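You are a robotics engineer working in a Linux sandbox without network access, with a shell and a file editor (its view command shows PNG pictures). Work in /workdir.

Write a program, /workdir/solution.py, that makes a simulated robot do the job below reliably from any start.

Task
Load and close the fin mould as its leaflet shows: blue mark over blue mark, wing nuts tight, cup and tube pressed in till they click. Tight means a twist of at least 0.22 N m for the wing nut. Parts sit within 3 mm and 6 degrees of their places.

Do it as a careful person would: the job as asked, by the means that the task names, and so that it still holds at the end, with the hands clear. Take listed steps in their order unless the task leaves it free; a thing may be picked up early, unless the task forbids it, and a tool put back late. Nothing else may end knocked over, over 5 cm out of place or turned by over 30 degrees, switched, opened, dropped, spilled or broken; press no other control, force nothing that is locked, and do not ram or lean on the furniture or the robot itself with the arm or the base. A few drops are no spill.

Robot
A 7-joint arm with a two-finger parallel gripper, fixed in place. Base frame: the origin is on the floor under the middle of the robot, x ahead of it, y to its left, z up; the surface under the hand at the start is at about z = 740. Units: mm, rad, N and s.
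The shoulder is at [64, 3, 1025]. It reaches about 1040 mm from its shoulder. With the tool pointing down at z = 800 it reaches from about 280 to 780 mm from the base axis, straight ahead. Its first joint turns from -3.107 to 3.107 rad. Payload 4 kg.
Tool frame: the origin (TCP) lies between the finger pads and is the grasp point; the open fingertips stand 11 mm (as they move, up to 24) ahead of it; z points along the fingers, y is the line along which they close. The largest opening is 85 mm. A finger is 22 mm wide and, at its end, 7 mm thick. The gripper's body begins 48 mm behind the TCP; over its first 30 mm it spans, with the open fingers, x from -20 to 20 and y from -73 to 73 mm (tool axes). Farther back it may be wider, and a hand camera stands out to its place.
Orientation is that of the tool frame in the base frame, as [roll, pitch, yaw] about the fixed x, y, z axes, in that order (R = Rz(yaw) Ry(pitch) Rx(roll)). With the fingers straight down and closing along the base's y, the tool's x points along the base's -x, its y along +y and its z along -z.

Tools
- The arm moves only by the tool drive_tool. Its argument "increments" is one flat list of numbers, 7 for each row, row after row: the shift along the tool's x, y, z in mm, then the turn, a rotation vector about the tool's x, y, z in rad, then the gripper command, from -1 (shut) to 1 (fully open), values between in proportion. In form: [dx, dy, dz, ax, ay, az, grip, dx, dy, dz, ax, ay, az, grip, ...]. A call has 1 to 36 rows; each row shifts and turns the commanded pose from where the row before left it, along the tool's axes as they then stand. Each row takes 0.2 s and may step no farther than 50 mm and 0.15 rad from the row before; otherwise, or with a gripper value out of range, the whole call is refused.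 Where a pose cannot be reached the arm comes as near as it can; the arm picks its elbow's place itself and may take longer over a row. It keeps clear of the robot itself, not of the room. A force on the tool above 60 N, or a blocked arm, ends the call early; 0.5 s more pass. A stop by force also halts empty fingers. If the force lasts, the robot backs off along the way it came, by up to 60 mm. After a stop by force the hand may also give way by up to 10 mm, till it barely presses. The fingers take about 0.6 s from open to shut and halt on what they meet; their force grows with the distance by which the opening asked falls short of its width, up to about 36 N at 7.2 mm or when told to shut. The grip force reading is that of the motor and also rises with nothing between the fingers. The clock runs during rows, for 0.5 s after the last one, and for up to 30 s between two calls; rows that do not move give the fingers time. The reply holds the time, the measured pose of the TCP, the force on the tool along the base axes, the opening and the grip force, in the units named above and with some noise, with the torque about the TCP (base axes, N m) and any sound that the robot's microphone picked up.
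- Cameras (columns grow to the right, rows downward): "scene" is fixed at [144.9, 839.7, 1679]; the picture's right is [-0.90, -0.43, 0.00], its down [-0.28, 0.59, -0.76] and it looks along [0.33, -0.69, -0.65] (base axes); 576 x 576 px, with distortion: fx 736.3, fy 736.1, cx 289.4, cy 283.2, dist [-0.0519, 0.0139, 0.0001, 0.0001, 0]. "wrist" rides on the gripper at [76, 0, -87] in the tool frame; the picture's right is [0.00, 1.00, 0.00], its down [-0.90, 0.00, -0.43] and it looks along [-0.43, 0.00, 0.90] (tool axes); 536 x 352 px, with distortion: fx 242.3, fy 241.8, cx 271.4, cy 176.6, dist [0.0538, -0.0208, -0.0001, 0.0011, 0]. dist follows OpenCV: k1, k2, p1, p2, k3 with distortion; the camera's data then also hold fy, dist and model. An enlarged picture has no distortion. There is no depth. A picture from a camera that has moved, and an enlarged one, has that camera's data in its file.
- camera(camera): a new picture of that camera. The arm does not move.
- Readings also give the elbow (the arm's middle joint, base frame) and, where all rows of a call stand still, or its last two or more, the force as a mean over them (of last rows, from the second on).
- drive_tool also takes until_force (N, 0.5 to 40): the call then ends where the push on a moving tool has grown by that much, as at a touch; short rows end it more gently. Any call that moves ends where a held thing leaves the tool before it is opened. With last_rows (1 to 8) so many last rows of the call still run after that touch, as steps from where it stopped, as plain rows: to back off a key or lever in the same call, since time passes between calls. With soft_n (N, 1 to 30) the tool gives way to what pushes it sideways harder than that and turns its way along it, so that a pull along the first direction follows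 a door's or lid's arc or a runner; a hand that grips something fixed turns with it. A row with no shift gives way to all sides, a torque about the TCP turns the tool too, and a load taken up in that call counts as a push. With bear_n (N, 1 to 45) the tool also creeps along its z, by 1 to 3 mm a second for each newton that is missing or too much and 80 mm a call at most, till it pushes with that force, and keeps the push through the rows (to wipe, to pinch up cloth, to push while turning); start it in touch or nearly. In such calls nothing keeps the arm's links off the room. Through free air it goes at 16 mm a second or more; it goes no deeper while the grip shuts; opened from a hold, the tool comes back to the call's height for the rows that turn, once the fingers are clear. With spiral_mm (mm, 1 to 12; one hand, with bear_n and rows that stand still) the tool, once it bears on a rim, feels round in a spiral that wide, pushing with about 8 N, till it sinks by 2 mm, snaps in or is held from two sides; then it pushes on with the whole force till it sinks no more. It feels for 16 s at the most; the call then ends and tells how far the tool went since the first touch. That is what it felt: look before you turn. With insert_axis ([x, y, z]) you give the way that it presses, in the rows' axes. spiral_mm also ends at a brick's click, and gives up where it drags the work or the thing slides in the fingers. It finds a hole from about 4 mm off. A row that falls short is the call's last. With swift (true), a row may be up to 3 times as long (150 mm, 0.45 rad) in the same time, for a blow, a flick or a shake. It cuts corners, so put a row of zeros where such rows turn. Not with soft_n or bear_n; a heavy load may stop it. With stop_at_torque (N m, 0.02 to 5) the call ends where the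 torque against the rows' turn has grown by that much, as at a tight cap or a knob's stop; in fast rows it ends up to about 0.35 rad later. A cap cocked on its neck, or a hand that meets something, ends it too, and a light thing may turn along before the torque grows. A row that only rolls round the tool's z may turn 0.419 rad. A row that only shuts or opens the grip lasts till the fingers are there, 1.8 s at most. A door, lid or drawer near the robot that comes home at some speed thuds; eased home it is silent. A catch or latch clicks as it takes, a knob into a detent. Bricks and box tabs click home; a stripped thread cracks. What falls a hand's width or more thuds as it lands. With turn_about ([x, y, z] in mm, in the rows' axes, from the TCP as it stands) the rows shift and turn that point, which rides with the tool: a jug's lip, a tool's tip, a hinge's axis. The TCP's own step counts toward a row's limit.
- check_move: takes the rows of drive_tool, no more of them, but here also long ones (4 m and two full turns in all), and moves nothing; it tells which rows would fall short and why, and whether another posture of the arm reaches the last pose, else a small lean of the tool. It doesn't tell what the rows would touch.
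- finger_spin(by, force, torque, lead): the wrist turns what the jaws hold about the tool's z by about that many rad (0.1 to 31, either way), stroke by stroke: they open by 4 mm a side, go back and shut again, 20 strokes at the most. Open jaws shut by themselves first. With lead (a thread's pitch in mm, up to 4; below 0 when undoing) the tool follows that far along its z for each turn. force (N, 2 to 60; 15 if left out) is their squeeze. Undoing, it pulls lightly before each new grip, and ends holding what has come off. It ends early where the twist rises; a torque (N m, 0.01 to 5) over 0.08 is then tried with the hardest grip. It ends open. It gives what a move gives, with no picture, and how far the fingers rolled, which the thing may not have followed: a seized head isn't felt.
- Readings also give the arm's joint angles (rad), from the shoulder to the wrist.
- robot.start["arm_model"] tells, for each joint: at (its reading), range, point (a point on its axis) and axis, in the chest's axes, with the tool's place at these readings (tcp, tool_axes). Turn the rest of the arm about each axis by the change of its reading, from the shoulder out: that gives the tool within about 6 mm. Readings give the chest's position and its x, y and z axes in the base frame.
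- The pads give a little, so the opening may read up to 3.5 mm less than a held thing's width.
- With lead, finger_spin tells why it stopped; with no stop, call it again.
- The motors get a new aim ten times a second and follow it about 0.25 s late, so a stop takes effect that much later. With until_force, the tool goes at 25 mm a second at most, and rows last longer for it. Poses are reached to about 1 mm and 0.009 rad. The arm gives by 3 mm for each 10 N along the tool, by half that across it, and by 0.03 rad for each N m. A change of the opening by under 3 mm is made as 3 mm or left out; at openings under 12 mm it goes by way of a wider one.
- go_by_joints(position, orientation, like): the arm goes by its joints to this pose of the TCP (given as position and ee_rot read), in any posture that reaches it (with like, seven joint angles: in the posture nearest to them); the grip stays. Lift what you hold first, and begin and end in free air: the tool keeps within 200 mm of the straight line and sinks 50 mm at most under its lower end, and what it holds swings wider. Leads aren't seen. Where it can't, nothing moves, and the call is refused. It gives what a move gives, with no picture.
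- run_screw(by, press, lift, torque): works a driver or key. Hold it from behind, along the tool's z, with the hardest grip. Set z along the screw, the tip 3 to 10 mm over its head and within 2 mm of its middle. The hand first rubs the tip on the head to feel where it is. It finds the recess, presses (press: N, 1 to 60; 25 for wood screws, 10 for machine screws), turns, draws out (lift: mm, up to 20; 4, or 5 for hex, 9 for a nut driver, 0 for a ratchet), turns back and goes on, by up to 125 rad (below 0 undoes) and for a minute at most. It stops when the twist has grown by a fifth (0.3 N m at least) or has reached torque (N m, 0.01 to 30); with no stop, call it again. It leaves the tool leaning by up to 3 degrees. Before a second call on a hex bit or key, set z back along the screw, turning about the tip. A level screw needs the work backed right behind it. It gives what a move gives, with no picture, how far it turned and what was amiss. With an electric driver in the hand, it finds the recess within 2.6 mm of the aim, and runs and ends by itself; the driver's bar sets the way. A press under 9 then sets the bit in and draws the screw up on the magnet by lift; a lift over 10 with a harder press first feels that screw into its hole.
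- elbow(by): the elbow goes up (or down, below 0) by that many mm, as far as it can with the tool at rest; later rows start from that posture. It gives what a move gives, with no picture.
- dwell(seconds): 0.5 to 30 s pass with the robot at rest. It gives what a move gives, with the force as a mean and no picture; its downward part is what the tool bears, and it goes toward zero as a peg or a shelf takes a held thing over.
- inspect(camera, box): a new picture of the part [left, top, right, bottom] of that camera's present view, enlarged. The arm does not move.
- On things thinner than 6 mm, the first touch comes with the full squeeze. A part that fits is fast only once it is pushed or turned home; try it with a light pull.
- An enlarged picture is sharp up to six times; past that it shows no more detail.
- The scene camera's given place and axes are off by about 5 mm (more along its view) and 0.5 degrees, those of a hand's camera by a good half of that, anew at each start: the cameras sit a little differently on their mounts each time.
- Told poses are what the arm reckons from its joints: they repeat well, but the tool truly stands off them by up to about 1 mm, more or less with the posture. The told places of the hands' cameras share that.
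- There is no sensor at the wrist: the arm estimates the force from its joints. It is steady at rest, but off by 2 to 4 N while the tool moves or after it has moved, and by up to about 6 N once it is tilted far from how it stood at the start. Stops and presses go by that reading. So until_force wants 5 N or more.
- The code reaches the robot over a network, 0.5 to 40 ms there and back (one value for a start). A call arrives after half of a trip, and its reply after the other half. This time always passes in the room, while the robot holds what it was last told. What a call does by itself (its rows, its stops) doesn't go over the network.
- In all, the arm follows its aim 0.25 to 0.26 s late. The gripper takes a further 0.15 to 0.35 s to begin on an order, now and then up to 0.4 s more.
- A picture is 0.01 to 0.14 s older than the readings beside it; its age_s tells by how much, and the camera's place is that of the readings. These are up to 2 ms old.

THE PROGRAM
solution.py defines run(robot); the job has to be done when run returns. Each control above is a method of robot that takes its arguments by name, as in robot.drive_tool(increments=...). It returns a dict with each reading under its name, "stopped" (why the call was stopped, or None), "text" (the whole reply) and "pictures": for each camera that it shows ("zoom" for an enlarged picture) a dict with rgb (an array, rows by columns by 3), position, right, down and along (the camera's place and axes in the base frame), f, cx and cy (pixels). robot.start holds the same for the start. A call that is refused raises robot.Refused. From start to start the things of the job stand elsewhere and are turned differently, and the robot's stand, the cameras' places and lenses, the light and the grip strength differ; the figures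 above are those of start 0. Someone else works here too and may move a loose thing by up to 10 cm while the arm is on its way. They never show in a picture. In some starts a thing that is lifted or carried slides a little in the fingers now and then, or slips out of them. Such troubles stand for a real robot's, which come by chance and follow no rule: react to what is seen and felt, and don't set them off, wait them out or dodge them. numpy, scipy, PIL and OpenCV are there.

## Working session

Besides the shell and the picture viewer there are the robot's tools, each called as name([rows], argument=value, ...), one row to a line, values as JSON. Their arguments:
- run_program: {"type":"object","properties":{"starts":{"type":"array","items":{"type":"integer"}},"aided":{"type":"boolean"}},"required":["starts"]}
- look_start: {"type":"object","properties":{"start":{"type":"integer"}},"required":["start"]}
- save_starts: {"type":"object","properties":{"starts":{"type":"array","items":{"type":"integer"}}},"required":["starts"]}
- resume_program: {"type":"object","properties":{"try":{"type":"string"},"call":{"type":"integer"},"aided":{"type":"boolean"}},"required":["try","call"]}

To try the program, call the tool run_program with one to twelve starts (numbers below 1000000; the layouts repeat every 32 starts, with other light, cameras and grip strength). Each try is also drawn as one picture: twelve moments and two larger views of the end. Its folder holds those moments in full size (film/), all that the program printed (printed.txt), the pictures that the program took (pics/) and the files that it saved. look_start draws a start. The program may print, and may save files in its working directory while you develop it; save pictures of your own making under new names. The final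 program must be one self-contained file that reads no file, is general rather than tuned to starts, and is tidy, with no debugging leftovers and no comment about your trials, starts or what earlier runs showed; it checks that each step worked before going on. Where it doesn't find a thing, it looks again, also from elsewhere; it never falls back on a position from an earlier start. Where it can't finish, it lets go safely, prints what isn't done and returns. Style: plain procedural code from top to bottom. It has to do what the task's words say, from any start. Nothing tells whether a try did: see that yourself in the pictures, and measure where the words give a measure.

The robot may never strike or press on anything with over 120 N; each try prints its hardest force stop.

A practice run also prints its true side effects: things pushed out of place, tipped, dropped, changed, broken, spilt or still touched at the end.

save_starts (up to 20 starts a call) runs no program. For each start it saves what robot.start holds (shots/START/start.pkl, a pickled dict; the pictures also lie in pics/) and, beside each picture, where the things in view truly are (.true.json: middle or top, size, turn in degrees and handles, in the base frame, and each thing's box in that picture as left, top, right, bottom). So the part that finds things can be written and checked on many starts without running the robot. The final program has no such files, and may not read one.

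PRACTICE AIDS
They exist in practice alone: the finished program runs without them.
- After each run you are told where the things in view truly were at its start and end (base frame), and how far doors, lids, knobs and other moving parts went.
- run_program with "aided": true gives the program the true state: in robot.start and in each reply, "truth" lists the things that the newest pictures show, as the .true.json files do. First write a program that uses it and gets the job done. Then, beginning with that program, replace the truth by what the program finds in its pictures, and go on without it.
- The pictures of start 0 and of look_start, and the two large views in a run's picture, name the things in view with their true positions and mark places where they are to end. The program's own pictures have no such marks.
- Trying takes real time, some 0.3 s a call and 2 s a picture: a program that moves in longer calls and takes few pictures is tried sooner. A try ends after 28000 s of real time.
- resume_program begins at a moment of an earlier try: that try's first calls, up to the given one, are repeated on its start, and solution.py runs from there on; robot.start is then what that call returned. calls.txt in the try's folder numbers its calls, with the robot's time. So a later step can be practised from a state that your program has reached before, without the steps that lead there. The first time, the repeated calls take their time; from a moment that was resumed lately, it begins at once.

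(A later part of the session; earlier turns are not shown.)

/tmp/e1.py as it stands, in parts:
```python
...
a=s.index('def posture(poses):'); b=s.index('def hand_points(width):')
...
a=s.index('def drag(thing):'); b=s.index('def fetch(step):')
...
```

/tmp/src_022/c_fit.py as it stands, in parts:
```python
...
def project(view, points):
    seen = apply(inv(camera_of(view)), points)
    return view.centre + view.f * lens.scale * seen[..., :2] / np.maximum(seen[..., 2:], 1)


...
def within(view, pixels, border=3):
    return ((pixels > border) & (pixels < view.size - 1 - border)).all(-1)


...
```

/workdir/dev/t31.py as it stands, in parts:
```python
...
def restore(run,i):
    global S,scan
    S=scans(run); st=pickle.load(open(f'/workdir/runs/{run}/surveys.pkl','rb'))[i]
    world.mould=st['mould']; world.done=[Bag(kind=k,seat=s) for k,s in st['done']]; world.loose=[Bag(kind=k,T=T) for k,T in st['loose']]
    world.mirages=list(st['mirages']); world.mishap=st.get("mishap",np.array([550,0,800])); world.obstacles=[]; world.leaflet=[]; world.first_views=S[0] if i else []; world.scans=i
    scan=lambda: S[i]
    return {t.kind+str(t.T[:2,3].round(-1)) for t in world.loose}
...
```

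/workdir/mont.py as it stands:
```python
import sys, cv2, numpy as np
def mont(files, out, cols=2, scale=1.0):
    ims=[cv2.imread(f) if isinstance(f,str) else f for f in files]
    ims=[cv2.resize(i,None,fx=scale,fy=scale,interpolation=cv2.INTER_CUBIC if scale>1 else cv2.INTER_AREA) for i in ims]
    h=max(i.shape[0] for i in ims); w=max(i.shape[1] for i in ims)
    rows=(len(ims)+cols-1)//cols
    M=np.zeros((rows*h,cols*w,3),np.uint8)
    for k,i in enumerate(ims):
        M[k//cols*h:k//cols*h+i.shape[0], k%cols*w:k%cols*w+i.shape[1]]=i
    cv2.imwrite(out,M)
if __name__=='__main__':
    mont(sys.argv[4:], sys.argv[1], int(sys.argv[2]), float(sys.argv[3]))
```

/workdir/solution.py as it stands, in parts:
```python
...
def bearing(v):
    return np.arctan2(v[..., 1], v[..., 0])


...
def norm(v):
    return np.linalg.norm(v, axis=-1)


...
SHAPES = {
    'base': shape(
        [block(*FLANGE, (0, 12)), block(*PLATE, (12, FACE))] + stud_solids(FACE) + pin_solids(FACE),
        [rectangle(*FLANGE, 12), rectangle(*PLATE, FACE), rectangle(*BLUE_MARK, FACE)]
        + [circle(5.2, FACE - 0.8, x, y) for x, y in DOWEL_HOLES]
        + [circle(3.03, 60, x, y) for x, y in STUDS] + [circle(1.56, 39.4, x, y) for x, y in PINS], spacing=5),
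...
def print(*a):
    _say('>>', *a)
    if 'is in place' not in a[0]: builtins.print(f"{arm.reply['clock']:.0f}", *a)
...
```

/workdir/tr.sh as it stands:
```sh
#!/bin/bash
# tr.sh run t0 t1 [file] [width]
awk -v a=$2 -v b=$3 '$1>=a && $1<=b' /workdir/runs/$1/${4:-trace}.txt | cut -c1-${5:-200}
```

run_program(starts=[3,7,11,14,15,16], aided=true)

```text
start 3: the program ran to its end; ended at 1177 s after 1043 calls; force stops 0; side effects: none; picture: runs/023_start3/film.png
truly, at the start (base frame, mm): fin mould middle [491.0, 72.0, 770.0], turned -91.0 degrees; steel dowel middle [618.0, -44.0, 758.0], turned 29.0 degrees; steel dowel middle [427.0, -137.0, 758.0], turned 36.0 degrees; brass bush middle [628.0, 137.0, 749.0], turned -159.0 degrees; brass bush middle [437.0, -183.0, 749.0], turned 164.0 degrees; green fin core middle [351.0, -129.0, 749.0], turned -89.0 degrees; mould top middle [427.0, 397.0, 764.0], turned 145.0 degrees; wing nut middle [468.0, -97.0, 751.0], turned -9.0 degrees; wing nut middle [353.0, -1.0, 751.0], turned 27.0 degrees; red pouring cup middle [518.0, -210.0, 755.0], turned 22.0 degrees; white vent tube middle [618.0, -208.0, 775.0], turned -99.0 degrees
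truly, at the end (base frame, mm): fin mould middle [491.0, 72.0, 770.0], turned -91.0 degrees; steel dowel middle [618.0, -44.0, 758.0], turned 29.0 degrees; steel dowel middle [427.0, -137.0, 758.0], turned 36.0 degrees; brass bush middle [437.0, -183.0, 749.0], turned 164.0 degrees; green fin core middle [491.0, 71.0, 774.0], turned -91.0 degrees; mould top middle [492.0, 72.0, 798.0], turned -91.0 degrees; wing nut middle [391.0, -24.0, 747.0], turned -146.0 degrees; white vent tube middle [504.0, 20.0, 809.0], turned 52.0 degrees; drilled block middle [621.0, -190.0, 749.0], turned -99.0 degrees; fin mould leaflet middle [821.0, 109.0, 873.0], turned -79.0 degrees; zinc anode middle [415.0, -380.0, 748.0], turned -10.0 degrees; black cleat middle [535.0, -380.0, 748.0], turned 5.0 degrees
truly, parts that move: brown mailer left inner wall turns from 90 (shut) to 0 (open) degrees: 0 at the start, 0 to 0 on the way, 0 at the end; brown mailer left wall top turns from 90 (shut) to 0 (open) degrees: 0 at the start, 0 to 0 on the way, 0 at the end; brown mailer left back ear turns from 90 (shut) to 0 (open) degrees: 0 at the start, 0 to 0 on the way, 0 at the end; brown mailer left lid wing turns from 90 (shut) to 0 (open) degrees: 0 at the start, 0 to 0 on the way, 0 at the end; brown mailer left outer wall turns from 90 (shut) to 0 (open) degrees: -0 at the start, -0 to -0 on the way, -0 at the end
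74 At the core: the core was dropped
168 At the top: the top was dropped
268 At the nut: the nut was dropped
337 At the nut: the nut cannot be gripped where it is
638 At the nut: the nut cannot be gripped where it is
707 At the nut: the nut cannot be gripped where it is
774 At the nut: the nut cannot be gripped where it is
851 At the nut: the nut cannot be gripped where it is
897 GIVING UP ON nut
922 At the cup: the cup was dropped
956 At the cup: no cup is to be seen
988 At the cup: no cup is to be seen
1020 At the cup: no cup is to be seen
1042 GIVING UP ON cup
1068 At the tube: the tube was dropped
1177 The mould is loaded and closed.

start 7: the program ran to its end; ended at 1110 s after 836 calls; force stops 0; side effects: none; picture: runs/023_start7/film.png
truly, at the start (base frame, mm): fin mould middle [489.0, 144.0, 770.0], turned 81.0 degrees; steel dowel middle [471.0, -56.0, 758.0], turned 12.0 degrees; steel dowel middle [582.0, -34.0, 758.0], turned 124.0 degrees; brass bush middle [663.0, 122.0, 749.0], turned 141.0 degrees; brass bush middle [518.0, -171.0, 749.0], turned -140.0 degrees; green fin core middle [418.0, -184.0, 749.0], turned -91.0 degrees; mould top middle [480.0, 428.0, 764.0], turned -101.0 degrees; wing nut middle [493.0, -108.0, 751.0], turned 115.0 degrees; wing nut middle [673.0, 186.0, 751.0], turned 99.0 degrees; red pouring cup middle [534.0, -229.0, 755.0], turned 129.0 degrees; white vent tube middle [678.0, -95.0, 775.0], turned -72.0 degrees; drilled block middle [673.0, -78.0, 749.0], turned -72.0 degrees
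truly, at the end (base frame, mm): fin mould middle [488.0, 143.0, 770.0], turned 81.0 degrees; steel dowel middle [471.0, -56.0, 758.0], turned 12.0 degrees; steel dowel middle [582.0, -34.0, 758.0], turned 124.0 degrees; brass bush middle [663.0, 122.0, 749.0], turned 141.0 degrees; brass bush middle [518.0, -171.0, 749.0], turned -140.0 degrees; mould top middle [488.0, 143.0, 798.0], turned 82.0 degrees; wing nut middle [482.0, 49.0, 803.0], turned -78.0 degrees; wing nut middle [510.0, 235.0, 803.0], turned 113.0 degrees; red pouring cup middle [489.0, 92.0, 804.0], turned -49.0 degrees; white vent tube middle [483.0, 196.0, 809.0], turned 24.0 degrees; drilled block middle [673.0, -78.0, 749.0], turned -71.0 degrees; fin mould leaflet middle [879.0, 25.0, 873.0], turned -85.0 degrees
truly, parts that move: brown mailer left inner wall turns from 90 (shut) to 0 (open) degrees: 0 at the start, 0 to 0 on the way, 0 at the end; brown mailer left wall top turns from 90 (shut) to 0 (open) degrees: 0 at the start, 0 to 0 on the way, 0 at the end; brown mailer left outer wall turns from 90 (shut) to 0 (open) degrees: -0 at the start, -0 to -0 on the way, -0 at the end; brown mailer left back ear turns from 90 (shut) to 0 (open) degrees: 0 at the start, 0 to 0 on the way, 0 at the end; brown mailer left front ear turns from 90 (shut) to 0 (open) degrees: -0 at the start, -0 to -0 on the way, -0 at the end
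72 At the core: the core was dropped
172 At the top: the top was dropped
277 At the nut: the nut was dropped
535 At the nut: the nut was dropped
818 At the cup: the cup was dropped
943 At the tube: the tube was dropped
1110 The mould is loaded and closed.

start 11: the program ran to its end; ended at 1282 s after 1027 calls; force stops 0; side effects: none; picture: runs/023_start11/film.png
truly, at the start (base frame, mm): fin mould middle [502.0, 8.0, 770.0], turned -88.0 degrees; steel dowel middle [676.0, -17.0, 758.0], turned 72.0 degrees; steel dowel middle [374.0, -62.0, 758.0], turned -118.0 degrees; brass bush middle [477.0, -208.0, 749.0], turned 51.0 degrees; brass bush middle [626.0, 118.0, 749.0], turned -136.0 degrees; green fin core middle [387.0, -325.0, 749.0], turned -40.0 degrees; mould top middle [427.0, 326.0, 764.0], turned 74.0 degrees; wing nut middle [386.0, -219.0, 751.0], turned -81.0 degrees; wing nut middle [668.0, -189.0, 751.0], turned -72.0 degrees; red pouring cup middle [601.0, -363.0, 759.0], turned 3.0 degrees; white vent tube middle [598.0, -267.0, 775.0], turned -93.0 degrees
truly, at the end (base frame, mm): fin mould middle [502.0, 9.0, 770.0], turned -88.0 degrees; steel dowel middle [676.0, -17.0, 758.0], turned 72.0 degrees; steel dowel middle [374.0, -62.0, 758.0], turned -118.0 degrees; brass bush middle [477.0, -208.0, 749.0], turned 51.0 degrees; brass bush middle [626.0, 118.0, 749.0], turned -136.0 degrees; green fin core middle [501.0, 7.0, 774.0], turned -88.0 degrees; mould top middle [502.0, 9.0, 798.0], turned -88.0 degrees; wing nut middle [491.0, 102.0, 803.0], turned 93.0 degrees; wing nut middle [498.0, -86.0, 803.0], turned 80.0 degrees; red pouring cup middle [493.0, 59.0, 804.0], turned -69.0 degrees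; white vent tube middle [517.0, -43.0, 809.0], turned -15.0 degrees; drilled block middle [599.0, -249.0, 749.0], turned -93.0 degrees; fin mould leaflet middle [845.0, -49.0, 873.0], turned -83.0 degrees; zinc anode middle [415.0, -430.0, 748.0], turned -10.0 degrees; black cleat middle [535.0, -430.0, 748.0], turned 5.0 degrees
truly, parts that move: brown mailer left inner wall turns from 90 (shut) to 0 (open) degrees: 0 at the start, 0 to 0 on the way, 0 at the end; brown mailer left wall top turns from 90 (shut) to 0 (open) degrees: 0 at the start, 0 to 0 on the way, 0 at the end; brown mailer left back ear turns from 90 (shut) to 0 (open) degrees: 0 at the start, 0 to 0 on the way, 0 at the end; brown mailer left outer wall turns from 90 (shut) to 0 (open) degrees: -0 at the start, -0 to -0 on the way, -0 at the end; brown mailer left front ear turns from 90 (shut) to 0 (open) degrees: -0 at the start, -0 to -0 on the way, -0 at the end; brown mailer left lid wing turns from 90 (shut) to 0 (open) degrees: 0 at the start, 0 to 0 on the way, 0 at the end; brown mailer lid turns from 90 (shut) to 0 (open) degrees: -0 at the start, -0 to -0 on the way, -0 at the end; brown mailer tuck flap turns from 90 (shut) to 0 (open) degrees: -0 at the start, -0 to -0 on the way, -0 at the end
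68 At the core: the core was dropped
198 At the top: the top was dropped
250 At the top: the top is not where it was
381 At the nut: the nut was dropped
655 At the nut: the nut was dropped
928 At the cup: the cup is not seen in the fingers
933 While putting back: the cup was dropped
1113 At the tube: the tube was dropped
1282 The mould is loaded and closed.

start 14: the program ran to its end; ended at 1201 s after 932 calls; force stops 0; side effects: none; picture: runs/023_start14/film.png
truly, at the start (base frame, mm): fin mould middle [534.0, 74.0, 770.0], turned -108.0 degrees; steel dowel middle [403.0, -298.0, 758.0], turned 23.0 degrees; steel dowel middle [559.0, -114.0, 758.0], turned 121.0 degrees; brass bush middle [345.0, -136.0, 749.0], turned 95.0 degrees; brass bush middle [459.0, -305.0, 749.0], turned -129.0 degrees; green fin core middle [339.0, -39.0, 749.0], turned 102.0 degrees; mould top middle [477.0, 358.0, 764.0], turned 52.0 degrees; wing nut middle [496.0, -209.0, 751.0], turned 1.0 degrees; wing nut middle [459.0, -101.0, 751.0], turned -153.0 degrees; red pouring cup middle [579.0, -294.0, 759.0], turned -32.0 degrees; white vent tube middle [605.0, -198.0, 775.0], turned -90.0 degrees; drilled block middle [605.0, -180.0, 749.0], turned -90.0 degrees; zinc anode middle [415.0, -380.0, 748.0], turned -10.0 degrees; black cleat middle [535.0, -380.0, 748.0], turned 5.0 degrees; fin mould leaflet middle [804.0, 54.0, 873.0], turned -77.0 degrees
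truly, at the end (base frame, mm): fin mould middle [533.0, 74.0, 770.0], turned -108.0 degrees; brass bush middle [345.0, -136.0, 749.0], turned 95.0 degrees; mould top middle [533.0, 74.0, 798.0], turned -109.0 degrees; wing nut middle [495.0, -13.0, 803.0], turned 89.0 degrees; wing nut middle [555.0, 166.0, 803.0], turned -81.0 degrees; red pouring cup middle [542.0, 126.0, 812.0], turned 4.0 degrees; white vent tube middle [542.0, -75.0, 746.0], turned 68.0 degrees
truly, parts that move: brown mailer left inner wall turns from 90 (shut) to 0 (open) degrees: 0 at the start, 0 to 0 on the way, 0 at the end; brown mailer left wall top turns from 90 (shut) to 0 (open) degrees: 0 at the start, 0 to 0 on the way, 0 at the end; brown mailer left back ear turns from 90 (shut) to 0 (open) degrees: 0 at the start, 0 to 0 on the way, 0 at the end; brown mailer left outer wall turns from 90 (shut) to 0 (open) degrees: -0 at the start, -0 to -0 on the way, -0 at the end
76 At the core: the core was dropped
178 At the top: the top was dropped
279 At the nut: the nut was dropped
547 At the nut: the nut was dropped
837 At the cup: the cup was dropped
970 At the tube: the tube was dropped
1028 At the tube: the tube cannot be gripped where it is
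1090 At the tube: the tube cannot be gripped where it is
1149 At the tube: the tube cannot be gripped where it is
1198 GIVING UP ON tube
1201 The mould is loaded and closed.

start 15: the program ran to its end; ended at 1238 s after 926 calls; force stops 0; side effects: fin cup on the floor; picture: runs/023_start15/film.png
truly, at the start (base frame, mm): fin mould middle [644.0, 105.0, 770.0], turned -179.0 degrees; steel dowel middle [634.0, -290.0, 758.0], turned -137.0 degrees; steel dowel middle [476.0, 9.0, 758.0], turned 109.0 degrees; brass bush middle [574.0, -259.0, 749.0], turned -90.0 degrees; brass bush middle [504.0, -167.0, 749.0], turned 67.0 degrees; green fin core middle [483.0, -277.0, 749.0], turned 80.0 degrees; mould top middle [667.0, 281.0, 764.0], turned 1.0 degrees; wing nut middle [677.0, -12.0, 751.0], turned 89.0 degrees; wing nut middle [551.0, -155.0, 751.0], turned 128.0 degrees; red pouring cup middle [449.0, -89.0, 755.0], turned -65.0 degrees; white vent tube middle [707.0, -259.0, 775.0], turned -80.0 degrees; zinc anode middle [515.0, -430.0, 748.0], turned -10.0 degrees; black cleat middle [635.0, -430.0, 748.0], turned 5.0 degrees; drilled block middle [704.0, -241.0, 749.0], turned -80.0 degrees; brown mailer left inner wall middle [530.0, -546.0, 741.0], turned to 0.0 degrees (shut 90.0, open 0.0); brown mailer left wall top middle [530.0, -580.0, 741.0], turned to 0.0 degrees (shut 90.0, open 0.0)
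truly, at the end (base frame, mm): fin mould middle [645.0, 105.0, 770.0], turned -180.0 degrees; steel dowel middle [634.0, -290.0, 758.0], turned -137.0 degrees; steel dowel middle [476.0, 9.0, 758.0], turned 109.0 degrees; brass bush middle [574.0, -259.0, 749.0], turned -90.0 degrees; brass bush middle [504.0, -167.0, 749.0], turned 67.0 degrees; green fin core middle [644.0, 107.0, 774.0], turned -180.0 degrees; mould top middle [645.0, 106.0, 798.0], turned -180.0 degrees; wing nut middle [739.0, 114.0, 803.0], turned -61.0 degrees; wing nut middle [551.0, 113.0, 803.0], turned -85.0 degrees; red pouring cup middle [230.0, -435.0, 15.0], turned -111.0 degrees; white vent tube middle [593.0, 93.0, 809.0], turned 149.0 degrees; fin mould leaflet middle [921.0, 30.0, 873.0], turned -98.0 degrees; drilled block middle [703.0, -241.0, 749.0], turned -80.0 degrees
truly, parts that move: brown mailer left inner wall turns from 90 (shut) to 0 (open) degrees: 0 at the start, 0 to 0 on the way, 0 at the end; brown mailer left wall top turns from 90 (shut) to 0 (open) degrees: 0 at the start, 0 to 0 on the way, 0 at the end; brown mailer left outer wall turns from 90 (shut) to 0 (open) degrees: -0 at the start, -0 to -0 on the way, -0 at the end
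73 At the core: the core was dropped
189 At the top: the top was dropped
300 At the nut: the nut was dropped
636 At the nut: the nut was dropped
914 At the cup: the cup was dropped
950 At the cup: no cup is to be seen
978 At the cup: no cup is to be seen
1013 At the cup: no cup is to be seen
1040 GIVING UP ON cup
1064 At the tube: the tube was dropped
1238 The mould is loaded and closed.

start 16: the program ran to its end; ended at 1070 s after 906 calls; force stops 0; side effects: fin cup on the floor; picture: runs/023_start16/film.png
truly, at the start (base frame, mm): fin mould middle [623.0, 107.0, 770.0], turned -165.0 degrees; steel dowel middle [455.0, -32.0, 758.0], turned 117.0 degrees; steel dowel middle [550.0, -254.0, 758.0], turned -82.0 degrees; brass bush middle [439.0, 81.0, 749.0], turned 171.0 degrees; brass bush middle [710.0, -28.0, 749.0], turned 32.0 degrees; green fin core middle [401.0, -143.0, 749.0], turned -83.0 degrees; mould top middle [448.0, 375.0, 764.0], turned 108.0 degrees; wing nut middle [745.0, -133.0, 751.0], turned 54.0 degrees; wing nut middle [534.0, -152.0, 751.0], turned -84.0 degrees; red pouring cup middle [507.0, -228.0, 755.0], turned -174.0 degrees; white vent tube middle [645.0, -139.0, 775.0], turned -86.0 degrees; drilled block middle [644.0, -122.0, 749.0], turned -86.0 degrees; zinc anode middle [465.0, -330.0, 748.0], turned -10.0 degrees
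truly, at the end (base frame, mm): fin mould middle [623.0, 107.0, 770.0], turned -165.0 degrees; steel dowel middle [455.0, -32.0, 758.0], turned 117.0 degrees; steel dowel middle [550.0, -254.0, 758.0], turned -82.0 degrees; brass bush middle [439.0, 81.0, 749.0], turned 171.0 degrees; brass bush middle [709.0, -28.0, 749.0], turned 32.0 degrees; green fin core middle [622.0, 108.0, 774.0], turned -165.0 degrees; mould top middle [623.0, 107.0, 798.0], turned -165.0 degrees; wing nut middle [706.0, -6.0, 756.0], turned 78.0 degrees; wing nut middle [712.0, 139.0, 803.0], turned 93.0 degrees; red pouring cup middle [-647.0, -804.0, 19.0], turned 9.0 degrees; white vent tube middle [576.0, 81.0, 809.0], turned -121.0 degrees; drilled block middle [644.0, -122.0, 749.0], turned -86.0 degrees; fin mould leaflet middle [916.0, 77.0, 873.0], turned -86.0 degrees; zinc anode middle [465.0, -330.0, 748.0], turned -10.0 degrees; black cleat middle [585.0, -330.0, 748.0], turned 5.0 degrees
truly, parts that move: brown mailer left inner wall turns from 90 (shut) to 0 (open) degrees: 0 at the start, 0 to 0 on the way, 0 at the end; brown mailer left wall top turns from 90 (shut) to 0 (open) degrees: 0 at the start, 0 to 0 on the way, 0 at the end; brown mailer left back ear turns from 90 (shut) to 0 (open) degrees: 0 at the start, 0 to 0 on the way, 0 at the end; brown mailer left outer wall turns from 90 (shut) to 0 (open) degrees: -0 at the start, -0 to -0 on the way, -0 at the end; brown mailer left front ear turns from 90 (shut) to 0 (open) degrees: -0 at the start, -0 to -0 on the way, -0 at the end
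75 At the core: the core was dropped
167 At the top: the top was dropped
258 At the nut: the nut was dropped
506 At the nut: no nut is to be seen
566 At the nut: no nut is to be seen
618 At the nut: no nut is to be seen
668 At the nut: no nut is to be seen
723 GIVING UP ON nut
751 At the cup: the cup was dropped
782 At the cup: no cup is to be seen
811 At the cup: no cup is to be seen
845 At the cup: no cup is to be seen
872 GIVING UP ON cup
896 At the tube: the tube was dropped
1070 The mould is loaded and closed.
```

```bash
cd /workdir; grep -h "DROP cup\|plan_move(cup" runs/023*/trace.txt | cut -c1-220; grep -n '!!' runs/023*/trace.txt | grep -v "stops so far\|snap\|torque grew" | cut -c1-220; grep -c unwind runs/023*/trace.txt; grep -n "shove\|NOWAY" runs/023*/trace.txt | cut -c1-200
```

```text
 913.7 plan_move(cup[603.2,-390.5,753.4 h82 t76.2],..,False,0) -> way(c2.33 w31.6 o45.6 pick[601.3,-354.8,772.7 h93 t38.7] place[489.3,68.2,823.3 h-73 t37.5]) 
 932.6   DROP cup 2 10 [600.6,-354.9,810.5 h91 t38.7] [([612.0, -364.0, 759.0], 103)]
 975.3 plan_move(cup[612.3,-344.2,763.9 h67 t77.7],..,False,0) -> way(c3.01 w31.6 o45.6 pick[612.8,-370.6,770.0 h-89 t4.8] place[550.0,239.5,767.6 h90 t7.5]) VIA
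1019.3 plan_move(cup[550.8,214.7,755.8 h-179 t89.9],..,False,-1) -> way(c1.56 w31.6 o45.6 pick[550.7,252.6,767.5 h90 t45.1] place[492.0,70.6,821.8 h-88 t45.0]) 
 812.2 plan_move(cup[588.1,-277.5,763.0 h95 t78.6],..,False,0) -> way(c3.40 w31.6 o45.6 pick[566.9,-310.7,767.1 h57 t56.4] place[544.3,134.3,821.8 h71 t45.0]) 
 837.4 DROP cup 6 59 [495.5,-179.2,813.4 h34 t58.3] [([478.0, -236.0, 760.0], 180)]
 882.5 plan_move(cup[477.6,-236.3,730.8 h57 t0.0],..,False,0) -> way(c0.21 w31.6 o45.6 pick[477.6,-236.3,768.5 h27 t0.0] place[540.8,123.0,821.7 h72 t0.0]) 
 891.2 plan_move(cup[466.9,-80.0,754.3 h78 t89.5],..,False,0) -> way(c3.75 w31.6 o45.6 pick[432.5,-96.1,765.8 h-155 t45.5] place[538.1,-68.6,777.8 h-105 t45.0]) VIA
 914.2   DROP cup 4 49 [413.9,38.3,812.1 h-152 t48.8] [([230.0, -435.0, 15.0], 90)]
 728.7 plan_move(cup[509.5,-248.5,756.5 h3 t89.4],..,False,0) -> way(c3.56 w31.6 o45.6 pick[505.3,-210.8,768.0 h96 t45.6] place[490.0,-181.8,777.8 h90 t45.0]) VIA
 751.4   DROP cup 9 34 [307.6,-262.5,803.5 h90 t42.9] [([-647.0, -804.0, 19.0], 37)]
 901.5 plan_move(cup[510.8,-191.3,755.2 h12 t89.3],..,False,0) -> way(c2.78 w31.6 o45.6 pick[525.3,-226.2,771.3 h-67 t36.8] place[484.9,137.6,822.0 h-91 t52.5]) 
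 921.9 DROP cup 8 48 [385.0,-110.2,837.6 h-91 t48.8] [([172.0, -22.0, 61.0], 90)]
 801.0 plan_move(cup[517.9,-242.6,756.2 h-51 t90.0],..,False,0) -> way(c2.63 w31.6 o45.6 pick[547.3,-218.9,768.0 h39 t45.0] place[486.9,79.8,821.8 h81 t45.0]) 
 818.2 DROP cup 2 33 [517.1,-187.0,800.3 h47 t42.1] [([579.0, -181.0, 755.0], 90)]
 857.0 plan_move(cup[594.2,-169.8,755.0 h-52 t89.9],..,False,0) -> way(c2.99 w31.6 o45.6 pick[562.4,-193.9,768.9 h-143 t45.1] place[486.3,77.6,823.9 h81 t45.0]) 
runs/023_start11/trace.txt:9:  50.1   !! out of reach, approached as far as the arm can: row 1 [500.3,-59.7,843.7 h-124 t0.0] F[0.3, -0.5, -1.3] Tz0.06 w85.2 q[ 0.4  0.8 -1.8]
runs/023_start11/trace.txt:25: 139.6   !! out of reach, approached as far as the arm can: row 1 [442.0,-218.6,840.2 h-105 t0.0] F[-1.2, -1.3, -1.2] Tz0.14 w85.2 q[ 0.3  0.8 -1.1]
runs/023_start11/trace.txt:87: 350.0   !! out of reach, approached as far as the arm can: row 1 [501.7,6.4,851.6 h-88 t0.2] F[-0.2, -2.5, -1.4] Tz0.24 w25.6 q[ 0.5  0.8 -1.2]
runs/023_start11/trace.txt:117: 488.6   !! out of reach, approached as far as the arm can: row 1 [490.6,101.4,859.3 h-114 t0.8] F[-1.5, -1.4, -0.3] Tz0.07 w23.6 q[ 0.4  0.8 -2. ]
runs/023_start11/trace.txt:122: 631.4   !! out of reach, approached as far as the arm can: row 1 [490.8,103.0,851.7 h63 t0.2] F[0.3, -0.5, 0.2] Tz0.07 w56.8 q[-0.3  0.8  0.7]
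runs/023_start11/trace.txt:152: 746.7   !! out of reach, approached as far as the arm can: row 1 [498.0,-85.2,858.5 h-140 t0.4] F[0.6, 0.1, -1.9] Tz0.1 w23.6 q[ 0.5  0.8 -1.9]
runs/023_start11/trace.txt:159: 905.7   !! out of reach, approached as far as the arm can: row 1 [498.4,-85.0,852.7 h50 t0.2] F[1.4, -0.8, -1.2] Tz0.08 w56.0 q[-0.3  0.8  0.8]
runs/023_start11/trace.txt:215:1070.2   !! out of reach, approached as far as the arm can: row 1 [491.5,70.6,853.0 h-88 t45.2] F[-1.7, -0.6, -0.2] Tz0.19 w40.0 q[ 0.3  1.2 -2.4]
runs/023_start14/trace.txt:9:  62.1   !! out of reach, approached as far as the arm can: row 1 [511.7,7.7,844.0 h-117 t0.2] F[-1.1, 1.4, -1.0] Tz0.08 w85.2 q[ 0.2  0.8 -1.9]
runs/023_start14/trace.txt:58: 248.4 !! out of reach, approached as far as the arm can: row 1 [414.2,110.9,883.6 h-108 t0.3] F[0.0, 1.0, -5.7] Tz-0.1 w18.0 q[ 0.6  0.8 -1.9]
runs/023_start14/trace.txt:91: 371.6   !! out of reach, approached as far as the arm can: row 1 [559.0,172.6,858.9 h-112 t0.3] F[-0.5, -0.4, 1.2] Tz-0.05 w23.6 q[ 0.2  1.  -2.1]
runs/023_start14/trace.txt:96: 528.8   !! out of reach, approached as far as the arm can: row 1 [554.9,164.9,851.7 h67 t0.0] F[-0.2, 3.1, -0.2] Tz0.19 w55.6 q[-0.4  1.   0.6]
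runs/023_start14/trace.txt:126: 654.5   !! out of reach, approached as far as the arm can: row 1 [494.9,-13.6,860.1 h-127 t0.3] F[-0.8, 0.1, 1.2] Tz-0.12 w23.6 q[ 0.3  0.8 -2. ]
runs/023_start14/trace.txt:131: 804.0   !! out of reach, approached as far as the arm can: row 1 [494.4,-12.9,852.9 h59 t0.4] F[0.6, 0.4, -0.3] Tz-0.01 w55.6 q[-0.4  0.8  0.8]
runs/023_start15/trace.txt:9:  56.1   !! out of reach, approached as far as the arm can: row 1 [575.7,106.6,844.2 h-116 t0.3] F[2.0, 0.7, -0.4] Tz0.04 w85.1 q[ 0.3  0.9 -2.1]
runs/023_start15/trace.txt:85: 610.1   !! out of reach, approached as far as the arm can: row 1 [737.9,115.9,852.3 h88 t0.0] F[2.3, 1.6, -0.2] Tz0.07 w56.0 q[-0.4  1.4  1.2]
runs/023_start15/trace.txt:100: 688.8     !! out of reach, approached as far as the arm can: row 1 [493.0,-47.7,838.3 h-105 t0.3] F[-1.1, 1.5, 2.5] Tz0.06 w85.1 q[ 0.5  0.8 -1.4]
runs/023_start15/trace.txt:121: 881.5   !! out of reach, approached as far as the arm can: row 1 [551.2,114.6,853.0 h65 t0.3] F[0.1, 2.0, 2.7] Tz0.15 w56.0 q[-0.2  0.9  0.7]
runs/023_start15/trace.txt:132: 911.7   !! heard: thud [413.7,38.5,812.0 h-152 t48.8] F[0.7, 0.3, 1.0] Tz-0.07 w38.0 q[ 0.1  0.9 -0.2]
runs/023_start16/trace.txt:9:  54.3   !! out of reach, approached as far as the arm can: row 1 [558.7,85.9,844.6 h-116 t0.1] F[0.0, 0.5, -0.2] Tz0.15 w85.3 q[ 0.4  0.9 -1.9]
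runs/023_start16/trace.txt:14:  69.3 !! out of reach, approached as far as the arm can: row 1 [399.2,-123.3,783.4 h97 t0.1] F[-0.3, -0.3, -1.1] Tz0.04 w55.6 q[-0.2  0.4  1.8]
runs/023_start16/trace.txt:92: 501.6   !! out of reach, approached as far as the arm can: row 1 [711.3,138.0,852.1 h63 t0.5] F[0.4, 1.0, 0.2] Tz0.16 w56.4 q[-0.3  1.3  0.8]
runs/023_start16/trace.txt:135: 748.9   !! heard: thud [307.6,-262.7,803.4 h90 t42.9] F[0.1, 0.6, 1.4] Tz0.05 w38.8 q[0.2 1.  1.3]
runs/023_start3/trace.txt:9:  54.4   !! out of reach, approached as far as the arm can: row 1 [494.4,0.2,843.9 h-117 t0.2] F[-0.8, 0.6, -1.1] Tz0.03 w85.1 q[ 0.5  0.8 -1.7]
runs/023_start3/trace.txt:114: 615.9   !! out of reach, approached as far as the arm can: row 1 [485.1,166.9,852.4 h75 t0.2] F[-1.4, -0.3, -0.2] Tz0.06 w55.7 q[-0.4  0.8  0.6]
runs/023_start3/trace.txt:173: 921.9 !! heard: thud [385.0,-110.2,837.6 h-91 t48.8] F[-1.9, -1.4, 0.0] Tz-0.14 w37.6 q[ 0.6  1.7 -0.5]
runs/023_start7/trace.txt:9:  55.4   !! out of reach, approached as far as the arm can: row 1 [499.5,212.8,843.1 h-108 t0.4] F[0.3, 0.9, 1.0] Tz0.04 w85.2 q[ 0.3  0.9 -2.1]
runs/023_start7/trace.txt:85: 347.7 !! out of reach, approached as far as the arm can: row 1 [491.7,-96.2,794.0 h-50 t0.1] F[0.9, -1.1, 0.1] Tz0.1 w15.1 q[ 0.3  0.7 -0.4]
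runs/023_start7/trace.txt:95: 514.2   !! out of reach, approached as far as the arm can: row 1 [481.9,48.9,852.0 h72 t0.2] F[0.8, -0.2, 0.2] Tz0.05 w55.6 q[-0.2  0.8  1. ]
runs/023_start7/trace.txt:125: 639.1   !! out of reach, approached as far as the arm can: row 1 [510.5,236.2,861.7 h-99 t0.4] F[1.2, -0.8, 0.1] Tz0.11 w23.6 q[ 0.3  1.  -2. ]
runs/023_start7/trace.txt:130: 792.4   !! out of reach, approached as far as the arm can: row 1 [509.7,234.3,852.4 h83 t0.0] F[1.5, -1.5, 0.6] Tz0.13 w56.4 q[-0.3  0.9  0.8]
runs/023_start7/trace.txt:204:1091.1   !! out of reach, approached as far as the arm can: row 1 [475.4,215.2,863.8 h-69 t44.8] F[0.4, -1.9, 1.7] Tz0.22 w21.1 q[ 0.2  1.3 -2.4]
runs/023_start11/trace.txt:8
runs/023_start14/trace.txt:10
runs/023_start15/trace.txt:10
runs/023_start16/trace.txt:13
runs/023_start3/trace.txt:14
runs/023_start7/trace.txt:7
runs/023_start14/trace.txt:190:1027.5 plan_move(tube[564.7,-84.5,747.2 h-59 t88.7],..,False,0) -> NOWAY 
runs/023_start14/trace.txt:191:1027.5 shove(tube[564.7,-84.5,747.2 h-59 t88.7]) -> None [493.1,-44.4,837.5 h45 t0.1] F[-0.7, 0.1, 0.8] Tz-0.03 w85.2 q[0.2 0.7 1. ]
runs/023_start14/trace.txt:199:1090.3 plan_move(tube[564.5,-84.9,747.1 h-104 t89.8],..,False,4) -> NOWAY 
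runs/023_start14/trace.txt:200:1090.3 shove(tube[564.5,-84.9,747.1 h-104 t89.8]) -> None [543.7,-17.4,838.7 h-15 t0.5] F[-1.4, 0.6, -1.8] Tz-0.14 w85.2 q[0.3 0.9 0. ]
runs/023_start14/trace.txt:208:1149.4 plan_move(tube[564.7,-84.4,747.3 h-72 t88.8],..,False,0) -> NOWAY 
runs/023_start14/trace.txt:209:1149.4 shove(tube[564.7,-84.4,747.3 h-72 t88.8]) -> None [493.2,-44.3,837.0 h45 t0.4] F[-0.3, 0.1, -1.6] Tz-0.09 w85.2 q[0.2 0.7 1. ]
runs/023_start3/trace.txt:82: 337.1 shove(nut[400.0,77.9,750.7 h-102 t65.7]) -> None [391.7,70.6,818.4 h12 t0.1] F[-0.9, 2.2, -0.4] Tz-0.14 w0.0 q[0.2 0.5 0.2]
runs/023_start3/trace.txt:122: 637.7 shove(nut[403.7,56.0,752.4 h-103 t62.9]) -> None [395.3,49.5,819.6 h0 t0.3] F[-1.2, 1.4, -2.1] Tz-0.09 w0.0 q[-0.1  0.5 -0.2]
runs/023_start3/trace.txt:134: 707.0 shove(nut[400.7,32.2,751.9 h-122 t65.4]) -> None [391.9,22.2,819.9 h90 t0.1] F[0.9, 0.6, -1.4] Tz-0.11 w0.0 q[-0.2  0.5  1.4]
runs/023_start3/trace.txt:146: 773.5 shove(nut[407.1,16.5,751.8 h-114 t65.5]) -> None [395.7,5.9,819.1 h-11 t0.3] F[-2.0, 0.4, -0.7] Tz-0.14 w0.0 q[0.4 0.5 0.1]
runs/023_start3/trace.txt:156: 836.0 plan_move(nut[398.3,-11.8,752.2 h-137 t65.2],..,True,0) -> NOWAY 
runs/023_start3/trace.txt:158: 850.9 shove(nut[398.3,-11.8,752.2 h-137 t65.2]) -> None [392.0,-15.6,819.5 h-0 t0.1] F[0.6, -0.4, -1.3] Tz0.02 w0.0 q[0.1 0.5 0.2]
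```

```bash
cd /workdir && ./tr.sh 023_start14 965 1030 trace 250; ./tr.sh 023_start3 265 340 trace 200;  ./tr.sh 023_start16 255 510 trace 260 | grep -v "lower\|twist"; ls runs/023_start14/*recheck* | tail -3; ls runs/023_start3/*recheck* | sed -n 8,14p
```

```text
 965.8 take(tube[604.9,-197.8,750.0 h-44 t0.0],way(c0.12 w13 o27 pick[604.9,-197.8,802.6 h31 t0.0] place[528.3,19.8,836.6 h72 t0.0]),..) -> None [604.4,-198.3,830.1 h30 t0.1] F[-0.9, 0.9, -0.9] Tz-0.08 w12.8 q[0.2 1.  1. ]
 970.2 DROP tube 3 14 [554.4,-77.9,852.0 h52 t1.7] [([542.0, -75.0, 746.0], 90)]
 970.2 >> At the tube: the tube was dropped
 975.6 unwind() -> None 
 993.0   fit_mould(..) -> True [532.5,73.4,740.0 h-109 t0.0] q0.00 n0 #77
1020.6     recheck(tube[564.7,-83.6,748.9 h-75 t88.8],..,6,3) -> None q0.77 n82 #78
1020.6   borne_out(tube[564.7,-83.6,748.9 h-75 t88.8]) -> True 
1020.6 survey() -> None block[604.2,-177.6,740.0 h-90 t0.0] bush[344.4,-136.5,739.6 h1 t0.0] bush[457.7,-305.7,739.6 h-80 t0.0] dowel[402.9,-298.1,740.0 h-29 t0.0] dowel[558.6,-114.0,740.0 h-4 t0.0] tube[564.9,-84.5,746.9 h-75 t88.9] leaflet [684.6,1
1024.0   fit_mould(..,..) -> True [532.5,73.4,740.0 h-109 t0.0] q0.79 n230 #79
1024.0 find_in_seat(tube) -> None q0.16 n73 #80
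1027.5 recheck(tube[564.9,-84.5,746.9 h-75 t88.9],..,6,3) -> None q0.78 n82 #81
1027.5 plan_move(tube[564.7,-84.5,747.2 h-59 t88.7],..,False,0) -> NOWAY 
1027.5 shove(tube[564.7,-84.5,747.2 h-59 t88.7]) -> None [493.1,-44.4,837.5 h45 t0.1] F[-0.7, 0.1, 0.8] Tz-0.03 w85.2 q[0.2 0.7 1. ]
1027.5 >> At the tube: the tube cannot be gripped where it is
 267.8   DROP nut 8 26 [463.3,134.5,839.6 h65 t10.2] [([468.0, -97.0, 751.0], 0), ([390.0, 80.0, 747.0], 118)]
 267.8 >> At the nut: the nut was dropped
 274.5 unwind() -> None 
 290.8   fit_mould(..) -> True [491.8,71.7,740.0 h-91 t0.0] q0.00 n0 #29
 313.1     recheck(nut[399.5,78.2,750.6 h-101 t63.1],..,6,3) -> None q0.58 n133 #30
 313.1   borne_out(nut[399.5,78.2,750.6 h-101 t63.1]) -> True 
 313.1 survey() -> None cup[510.8,-192.3,754.3 h-154 t89.9] tube[618.5,-208.2,750.0 h-42 t0.0] block[621.4,-188.1,740.0 h-98 t0.0] nut[468.3,-97.4,740.0 h-10 t0.0] bush[436.7,-183.9,739.6 h24 t0.0] bu
 316.6   fit_mould(..,..) -> True [491.4,71.8,740.0 h-91 t0.0] q0.82 n408 #31
 316.6 find_in_seat(nut) -> None q0.08 n153 #32
 320.6 recheck(nut[399.9,78.4,752.1 h-101 t63.3],..,6,3) -> None q0.56 n137 #33
 320.6 plan_move(nut[400.0,77.9,750.7 h-102 t65.7],..,True,0) -> way(c102.27 w42 o56 pick[380.2,81.7,765.5 h-12 t5.8] place[589.2,270.0,765.1 h60 t2.0]) VIA
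 332.7   lower(26.03,7) -> False [383.0,115.5,777.8 h12 t0.1] F[-0.9, 0.3, -0.4] Tz-0.01 w0.0 q[0.1 0.4 0.1]
 337.1 shove(nut[400.0,77.9,750.7 h-102 t65.7]) -> None [391.7,70.6,818.4 h12 t0.1] F[-0.9, 2.2, -0.4] Tz-0.14 w0.0 q[0.2 0.5 0.2]
 337.1 >> At the nut: the nut cannot be gripped where it is
 258.1 DROP nut 4 16 [708.6,12.5,817.7 h89 t3.6] [([706.0, -6.0, 756.0], 47), ([534.0, -152.0, 751.0], 0)]
 258.1 >> At the nut: the nut was dropped
 265.1 unwind() -> None 
 282.8   fit_mould(..) -> True [622.6,106.5,740.0 h-165 t0.0] q0.00 n0 #29
 282.8 survey() -> None cup[508.9,-248.8,756.3 h2 t89.4] tube[645.0,-139.9,750.0 h1 t0.0] block[643.5,-119.7,740.0 h-86 t0.0] nut[533.4,-152.8,740.0 h95 t0.0] bush[709.6,-28.7,739.6 h-75 t0.0] bush[438.7,80.3,739.6 h-69 t0.0] dowel[549.7,-254.2,740.0 h92 t0.0]
 308.2   fit_mould(..,..) -> True [622.8,106.4,740.0 h-165 t0.0] q0.84 n337 #30
 308.2 find_in_seat(nut) -> None q0.04 n153 #31
 308.2 plan_move(nut[533.4,-152.8,740.0 h95 t0.0],..,True,0) -> way(c1.55 w15 o29 pick[533.4,-152.8,769.1 h-85 t0.0] place[711.6,138.3,821.1 h120 t0.0]) 
 314.2   recheck(nut[533.4,-152.8,740.0 h95 t0.0],..,6) -> None q0.70 n154 #32
 320.4   measure_load() -> None [ 0.74  0.18 28.79] z[-0. -0. -1.] x[-1. -0.  0.] w15.3 q0.58 n108 #33
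 321.6 take(nut[533.4,-152.8,740.0 h95 t0.0],way(c1.55 w15 o29 pick[533.4,-152.8,769.1 h-85 t0.0] place[711.6,138.3,821.1 h120 t0.0]),..) -> None [533.6,-152.2,792.7 h-83 t0.1] F[0.1, 0.2, 0.7] Tz0.01 w15.3 q[ 0.6  0.8 -0.7]
 332.9   measure_load() -> None [ 1.03  0.2  28.04] z[-0. -0. -1.] x[-1. -0.  0.] w15.3 q0.57 n108 #34
 332.9   fit_mould(..) -> True [622.8,107.0,740.0 h-165 t0.0] q0.79 n235 #35
 337.2 aim(nut,0,0) -> None 
 352.6 start_thread(nut) -> True [711.9,139.1,827.4 h-119 t0.3] F[-0.3, 0.1, -7.4] Tz-0.03 w15.3 q[ 0.5  1.3 -2.1]
 361.7   fit_mould(..,..) -> True [622.5,106.9,740.0 h-165 t0.0] q0.82 n337 #36
 361.7 find_in_seat(nut) -> [711.5,138.6,799.1 h-120 t0.5] dz 7.1 proud 7.2 q0.71 n156 #37
 494.3   !! stopped in row 9: the torque grew by the amount asked; the commanded pose is now the measured one [711.3,137.7,822.4 h67 t0.4] F[0.1, -0.7, 0.4] Tz-0.09 w15.5 q[-0.8  1.4  0.6]
 501.6   !! out of reach, approached as far as the arm can: row 1 [711.3,138.0,852.1 h63 t0.5] F[0.4, 1.0, 0.2] Tz0.16 w56.4 q[-0.3  1.3  0.8]
 501.6 tighten(nut,[711.5,138.6,799.1 h-120 t0.5]) -> True [711.3,138.0,852.1 h63 t0.5] F[0.4, 1.0, 0.2] Tz0.16 w56.4 q[-0.3  1.3  0.8]
 506.5   fit_mould(..,..) -> True [622.7,106.2,740.0 h-165 t0.0] q0.84 n333 #38
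 506.5 find_in_seat(nut) -> [711.8,138.3,793.3 h-87 t0.6] dz 1.3 proud 1.5 q0.70 n154 #39
 506.5 >> The nut is in place.
 506.5 >> At the nut: no nut is to be seen
runs/023_start14/o081_recheck.jpg
runs/023_start14/o085_recheck.jpg
runs/023_start14/o089_recheck.jpg
runs/023_start3/o021_recheck.jpg
runs/023_start3/o027_recheck.jpg
runs/023_start3/o030_recheck.jpg
runs/023_start3/o033_recheck.jpg
runs/023_start3/o035_recheck.jpg
runs/023_start3/o038_recheck.jpg
runs/023_start3/o041_recheck.jpg
```

```bash
cd /workdir && ls runs/023_start16/film | head -20; python3 mont.py v/a.png 3 0.9 runs/023_start14/o081* runs/023_start3/o033* runs/023_start16/film/$(ls runs/023_start16/film | tail -1)
```

```text
00_0s.png
01_54s.png
02_91s.png
03_135s.png
04_186s.png
05_258s.png
06_347s.png
07_477s.png
08_663s.png
09_834s.png
10_954s.png
11_1070s.png
```

View /workdir/v/a.png

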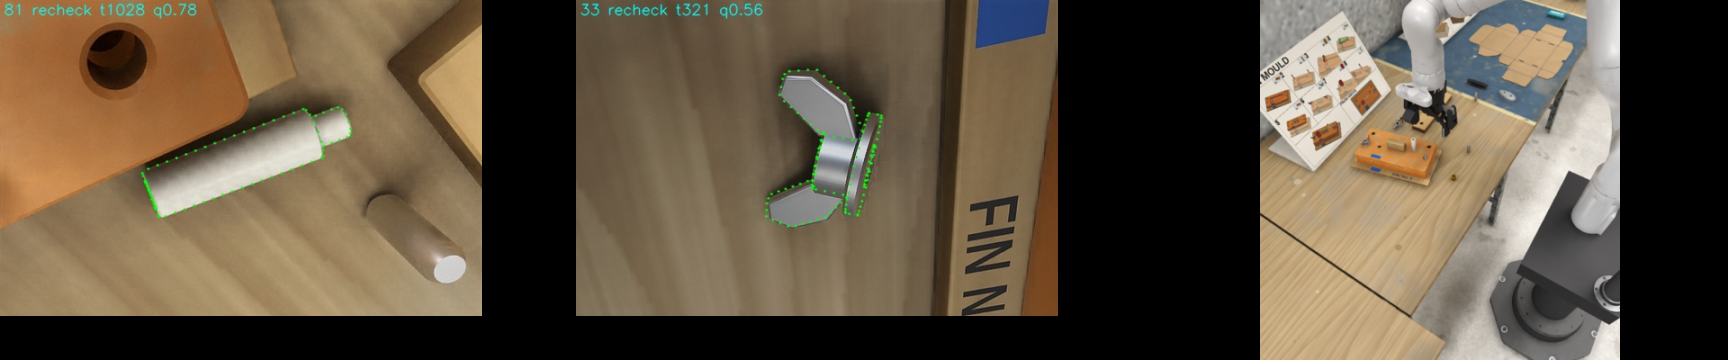

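```bash
cd /workdir && cat > dev/t41.py <<'EOF'
import sys; A=sys.argv; sys.argv=A[:1]
exec(open('/workdir/dev/t31.py').read())
# t41.py run i x,y,z : crops of a scan round a point
restore(A[1],int(A[2])); p=np.array([float(v) for v in A[3].split(',')]); ims=[]
for v in S[int(A[2])]:
    u=project(v,p)
    if within(v,u,10):
        ims.append(cv2.resize(cv2.getRectSubPix(np.ascontiguousarray(v.rgb[:,:,::-1]).astype(np.uint8),(130,130),tuple(map(float,u))),None,fx=2.5,fy=2.5,interpolation=cv2.INTER_CUBIC))
cv2.imwrite('/workdir/v/a.png',np.hstack(ims[:5]))
EOF
python3 dev/t41.py 023_start16 3 706,-6,756
```

```text
(no output)
```

View /workdir/v/a.png

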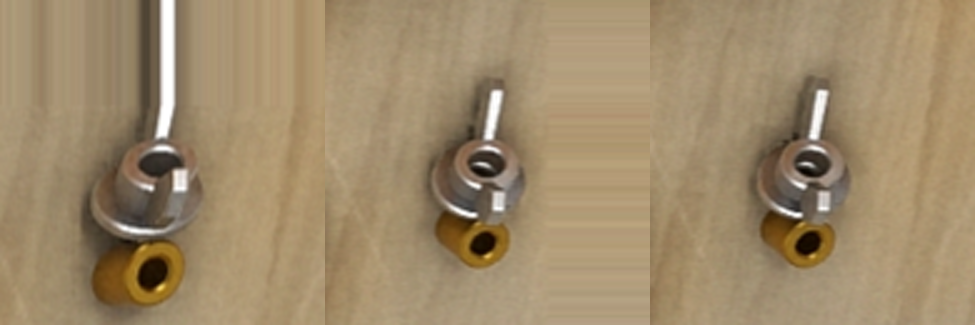

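```bash
cd /workdir && cat > /tmp/stable.py <<'EOF'
exec(open('/workdir/solution.py').read().split('# ====')[0])
from scipy.spatial import Delaunay
rng=np.random.default_rng(0)
for kind in ('nut','tube','dowel','cup'):
    f=SHAPES[kind]; P=rng.uniform(f.corners.min(0),f.corners.max(0),(200000,3)); ins=np.zeros(len(P),bool)
    for pl in f.planes: ins|=((P@pl[:,:3].T+pl[:,3])<0).all(1)
    if kind=='nut': ins&=norm(P[:,:2])>4
    com=P[ins].mean(0); h=ConvexHull(f.corners); out={}
    for eq,s in zip(h.equations,h.simplices):
        n=eq[:3]; d=-(n@com+eq[3]); p=com+n*d; a,b,c=f.corners[s]
        w=np.linalg.lstsq(np.stack([b-a,c-a],1),p-a,rcond=None)[0]
        if w.min()>-.01 and w.sum()<1.01: out[(round(float(np.arccos(-n[2])),2), round(float(np.degrees(bearing(abs(n))))) if kind=='nut' else 0)]=round(float(d),1)
    print(kind,com.round(1),out)
EOF
python3 /tmp/stable.py
```

```text
nut [ 0.  -0.   6.9] {(1.08, 28): 13.4, (2.02, 87): 8.4, (2.08, 90): 8.5, (3.14, 0): 14.6, (0.0, 0): 6.9}
tube [ 0.  -0.  27.4] {(1.57, 0): 6.5, (3.14, 0): 22.6, (0.0, 0): 27.4}
dowel [ 0. -0. 18.] {(1.57, 0): 5.0, (3.14, 0): 18.0, (0.0, 0): 18.0}
cup [ 0.  -0.  23.6] {(0.64, 0): 21.5, (1.57, 0): 15.9, (0.79, 0): 21.7, (0.0, 0): 23.6, (3.14, 0): 16.4}
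```

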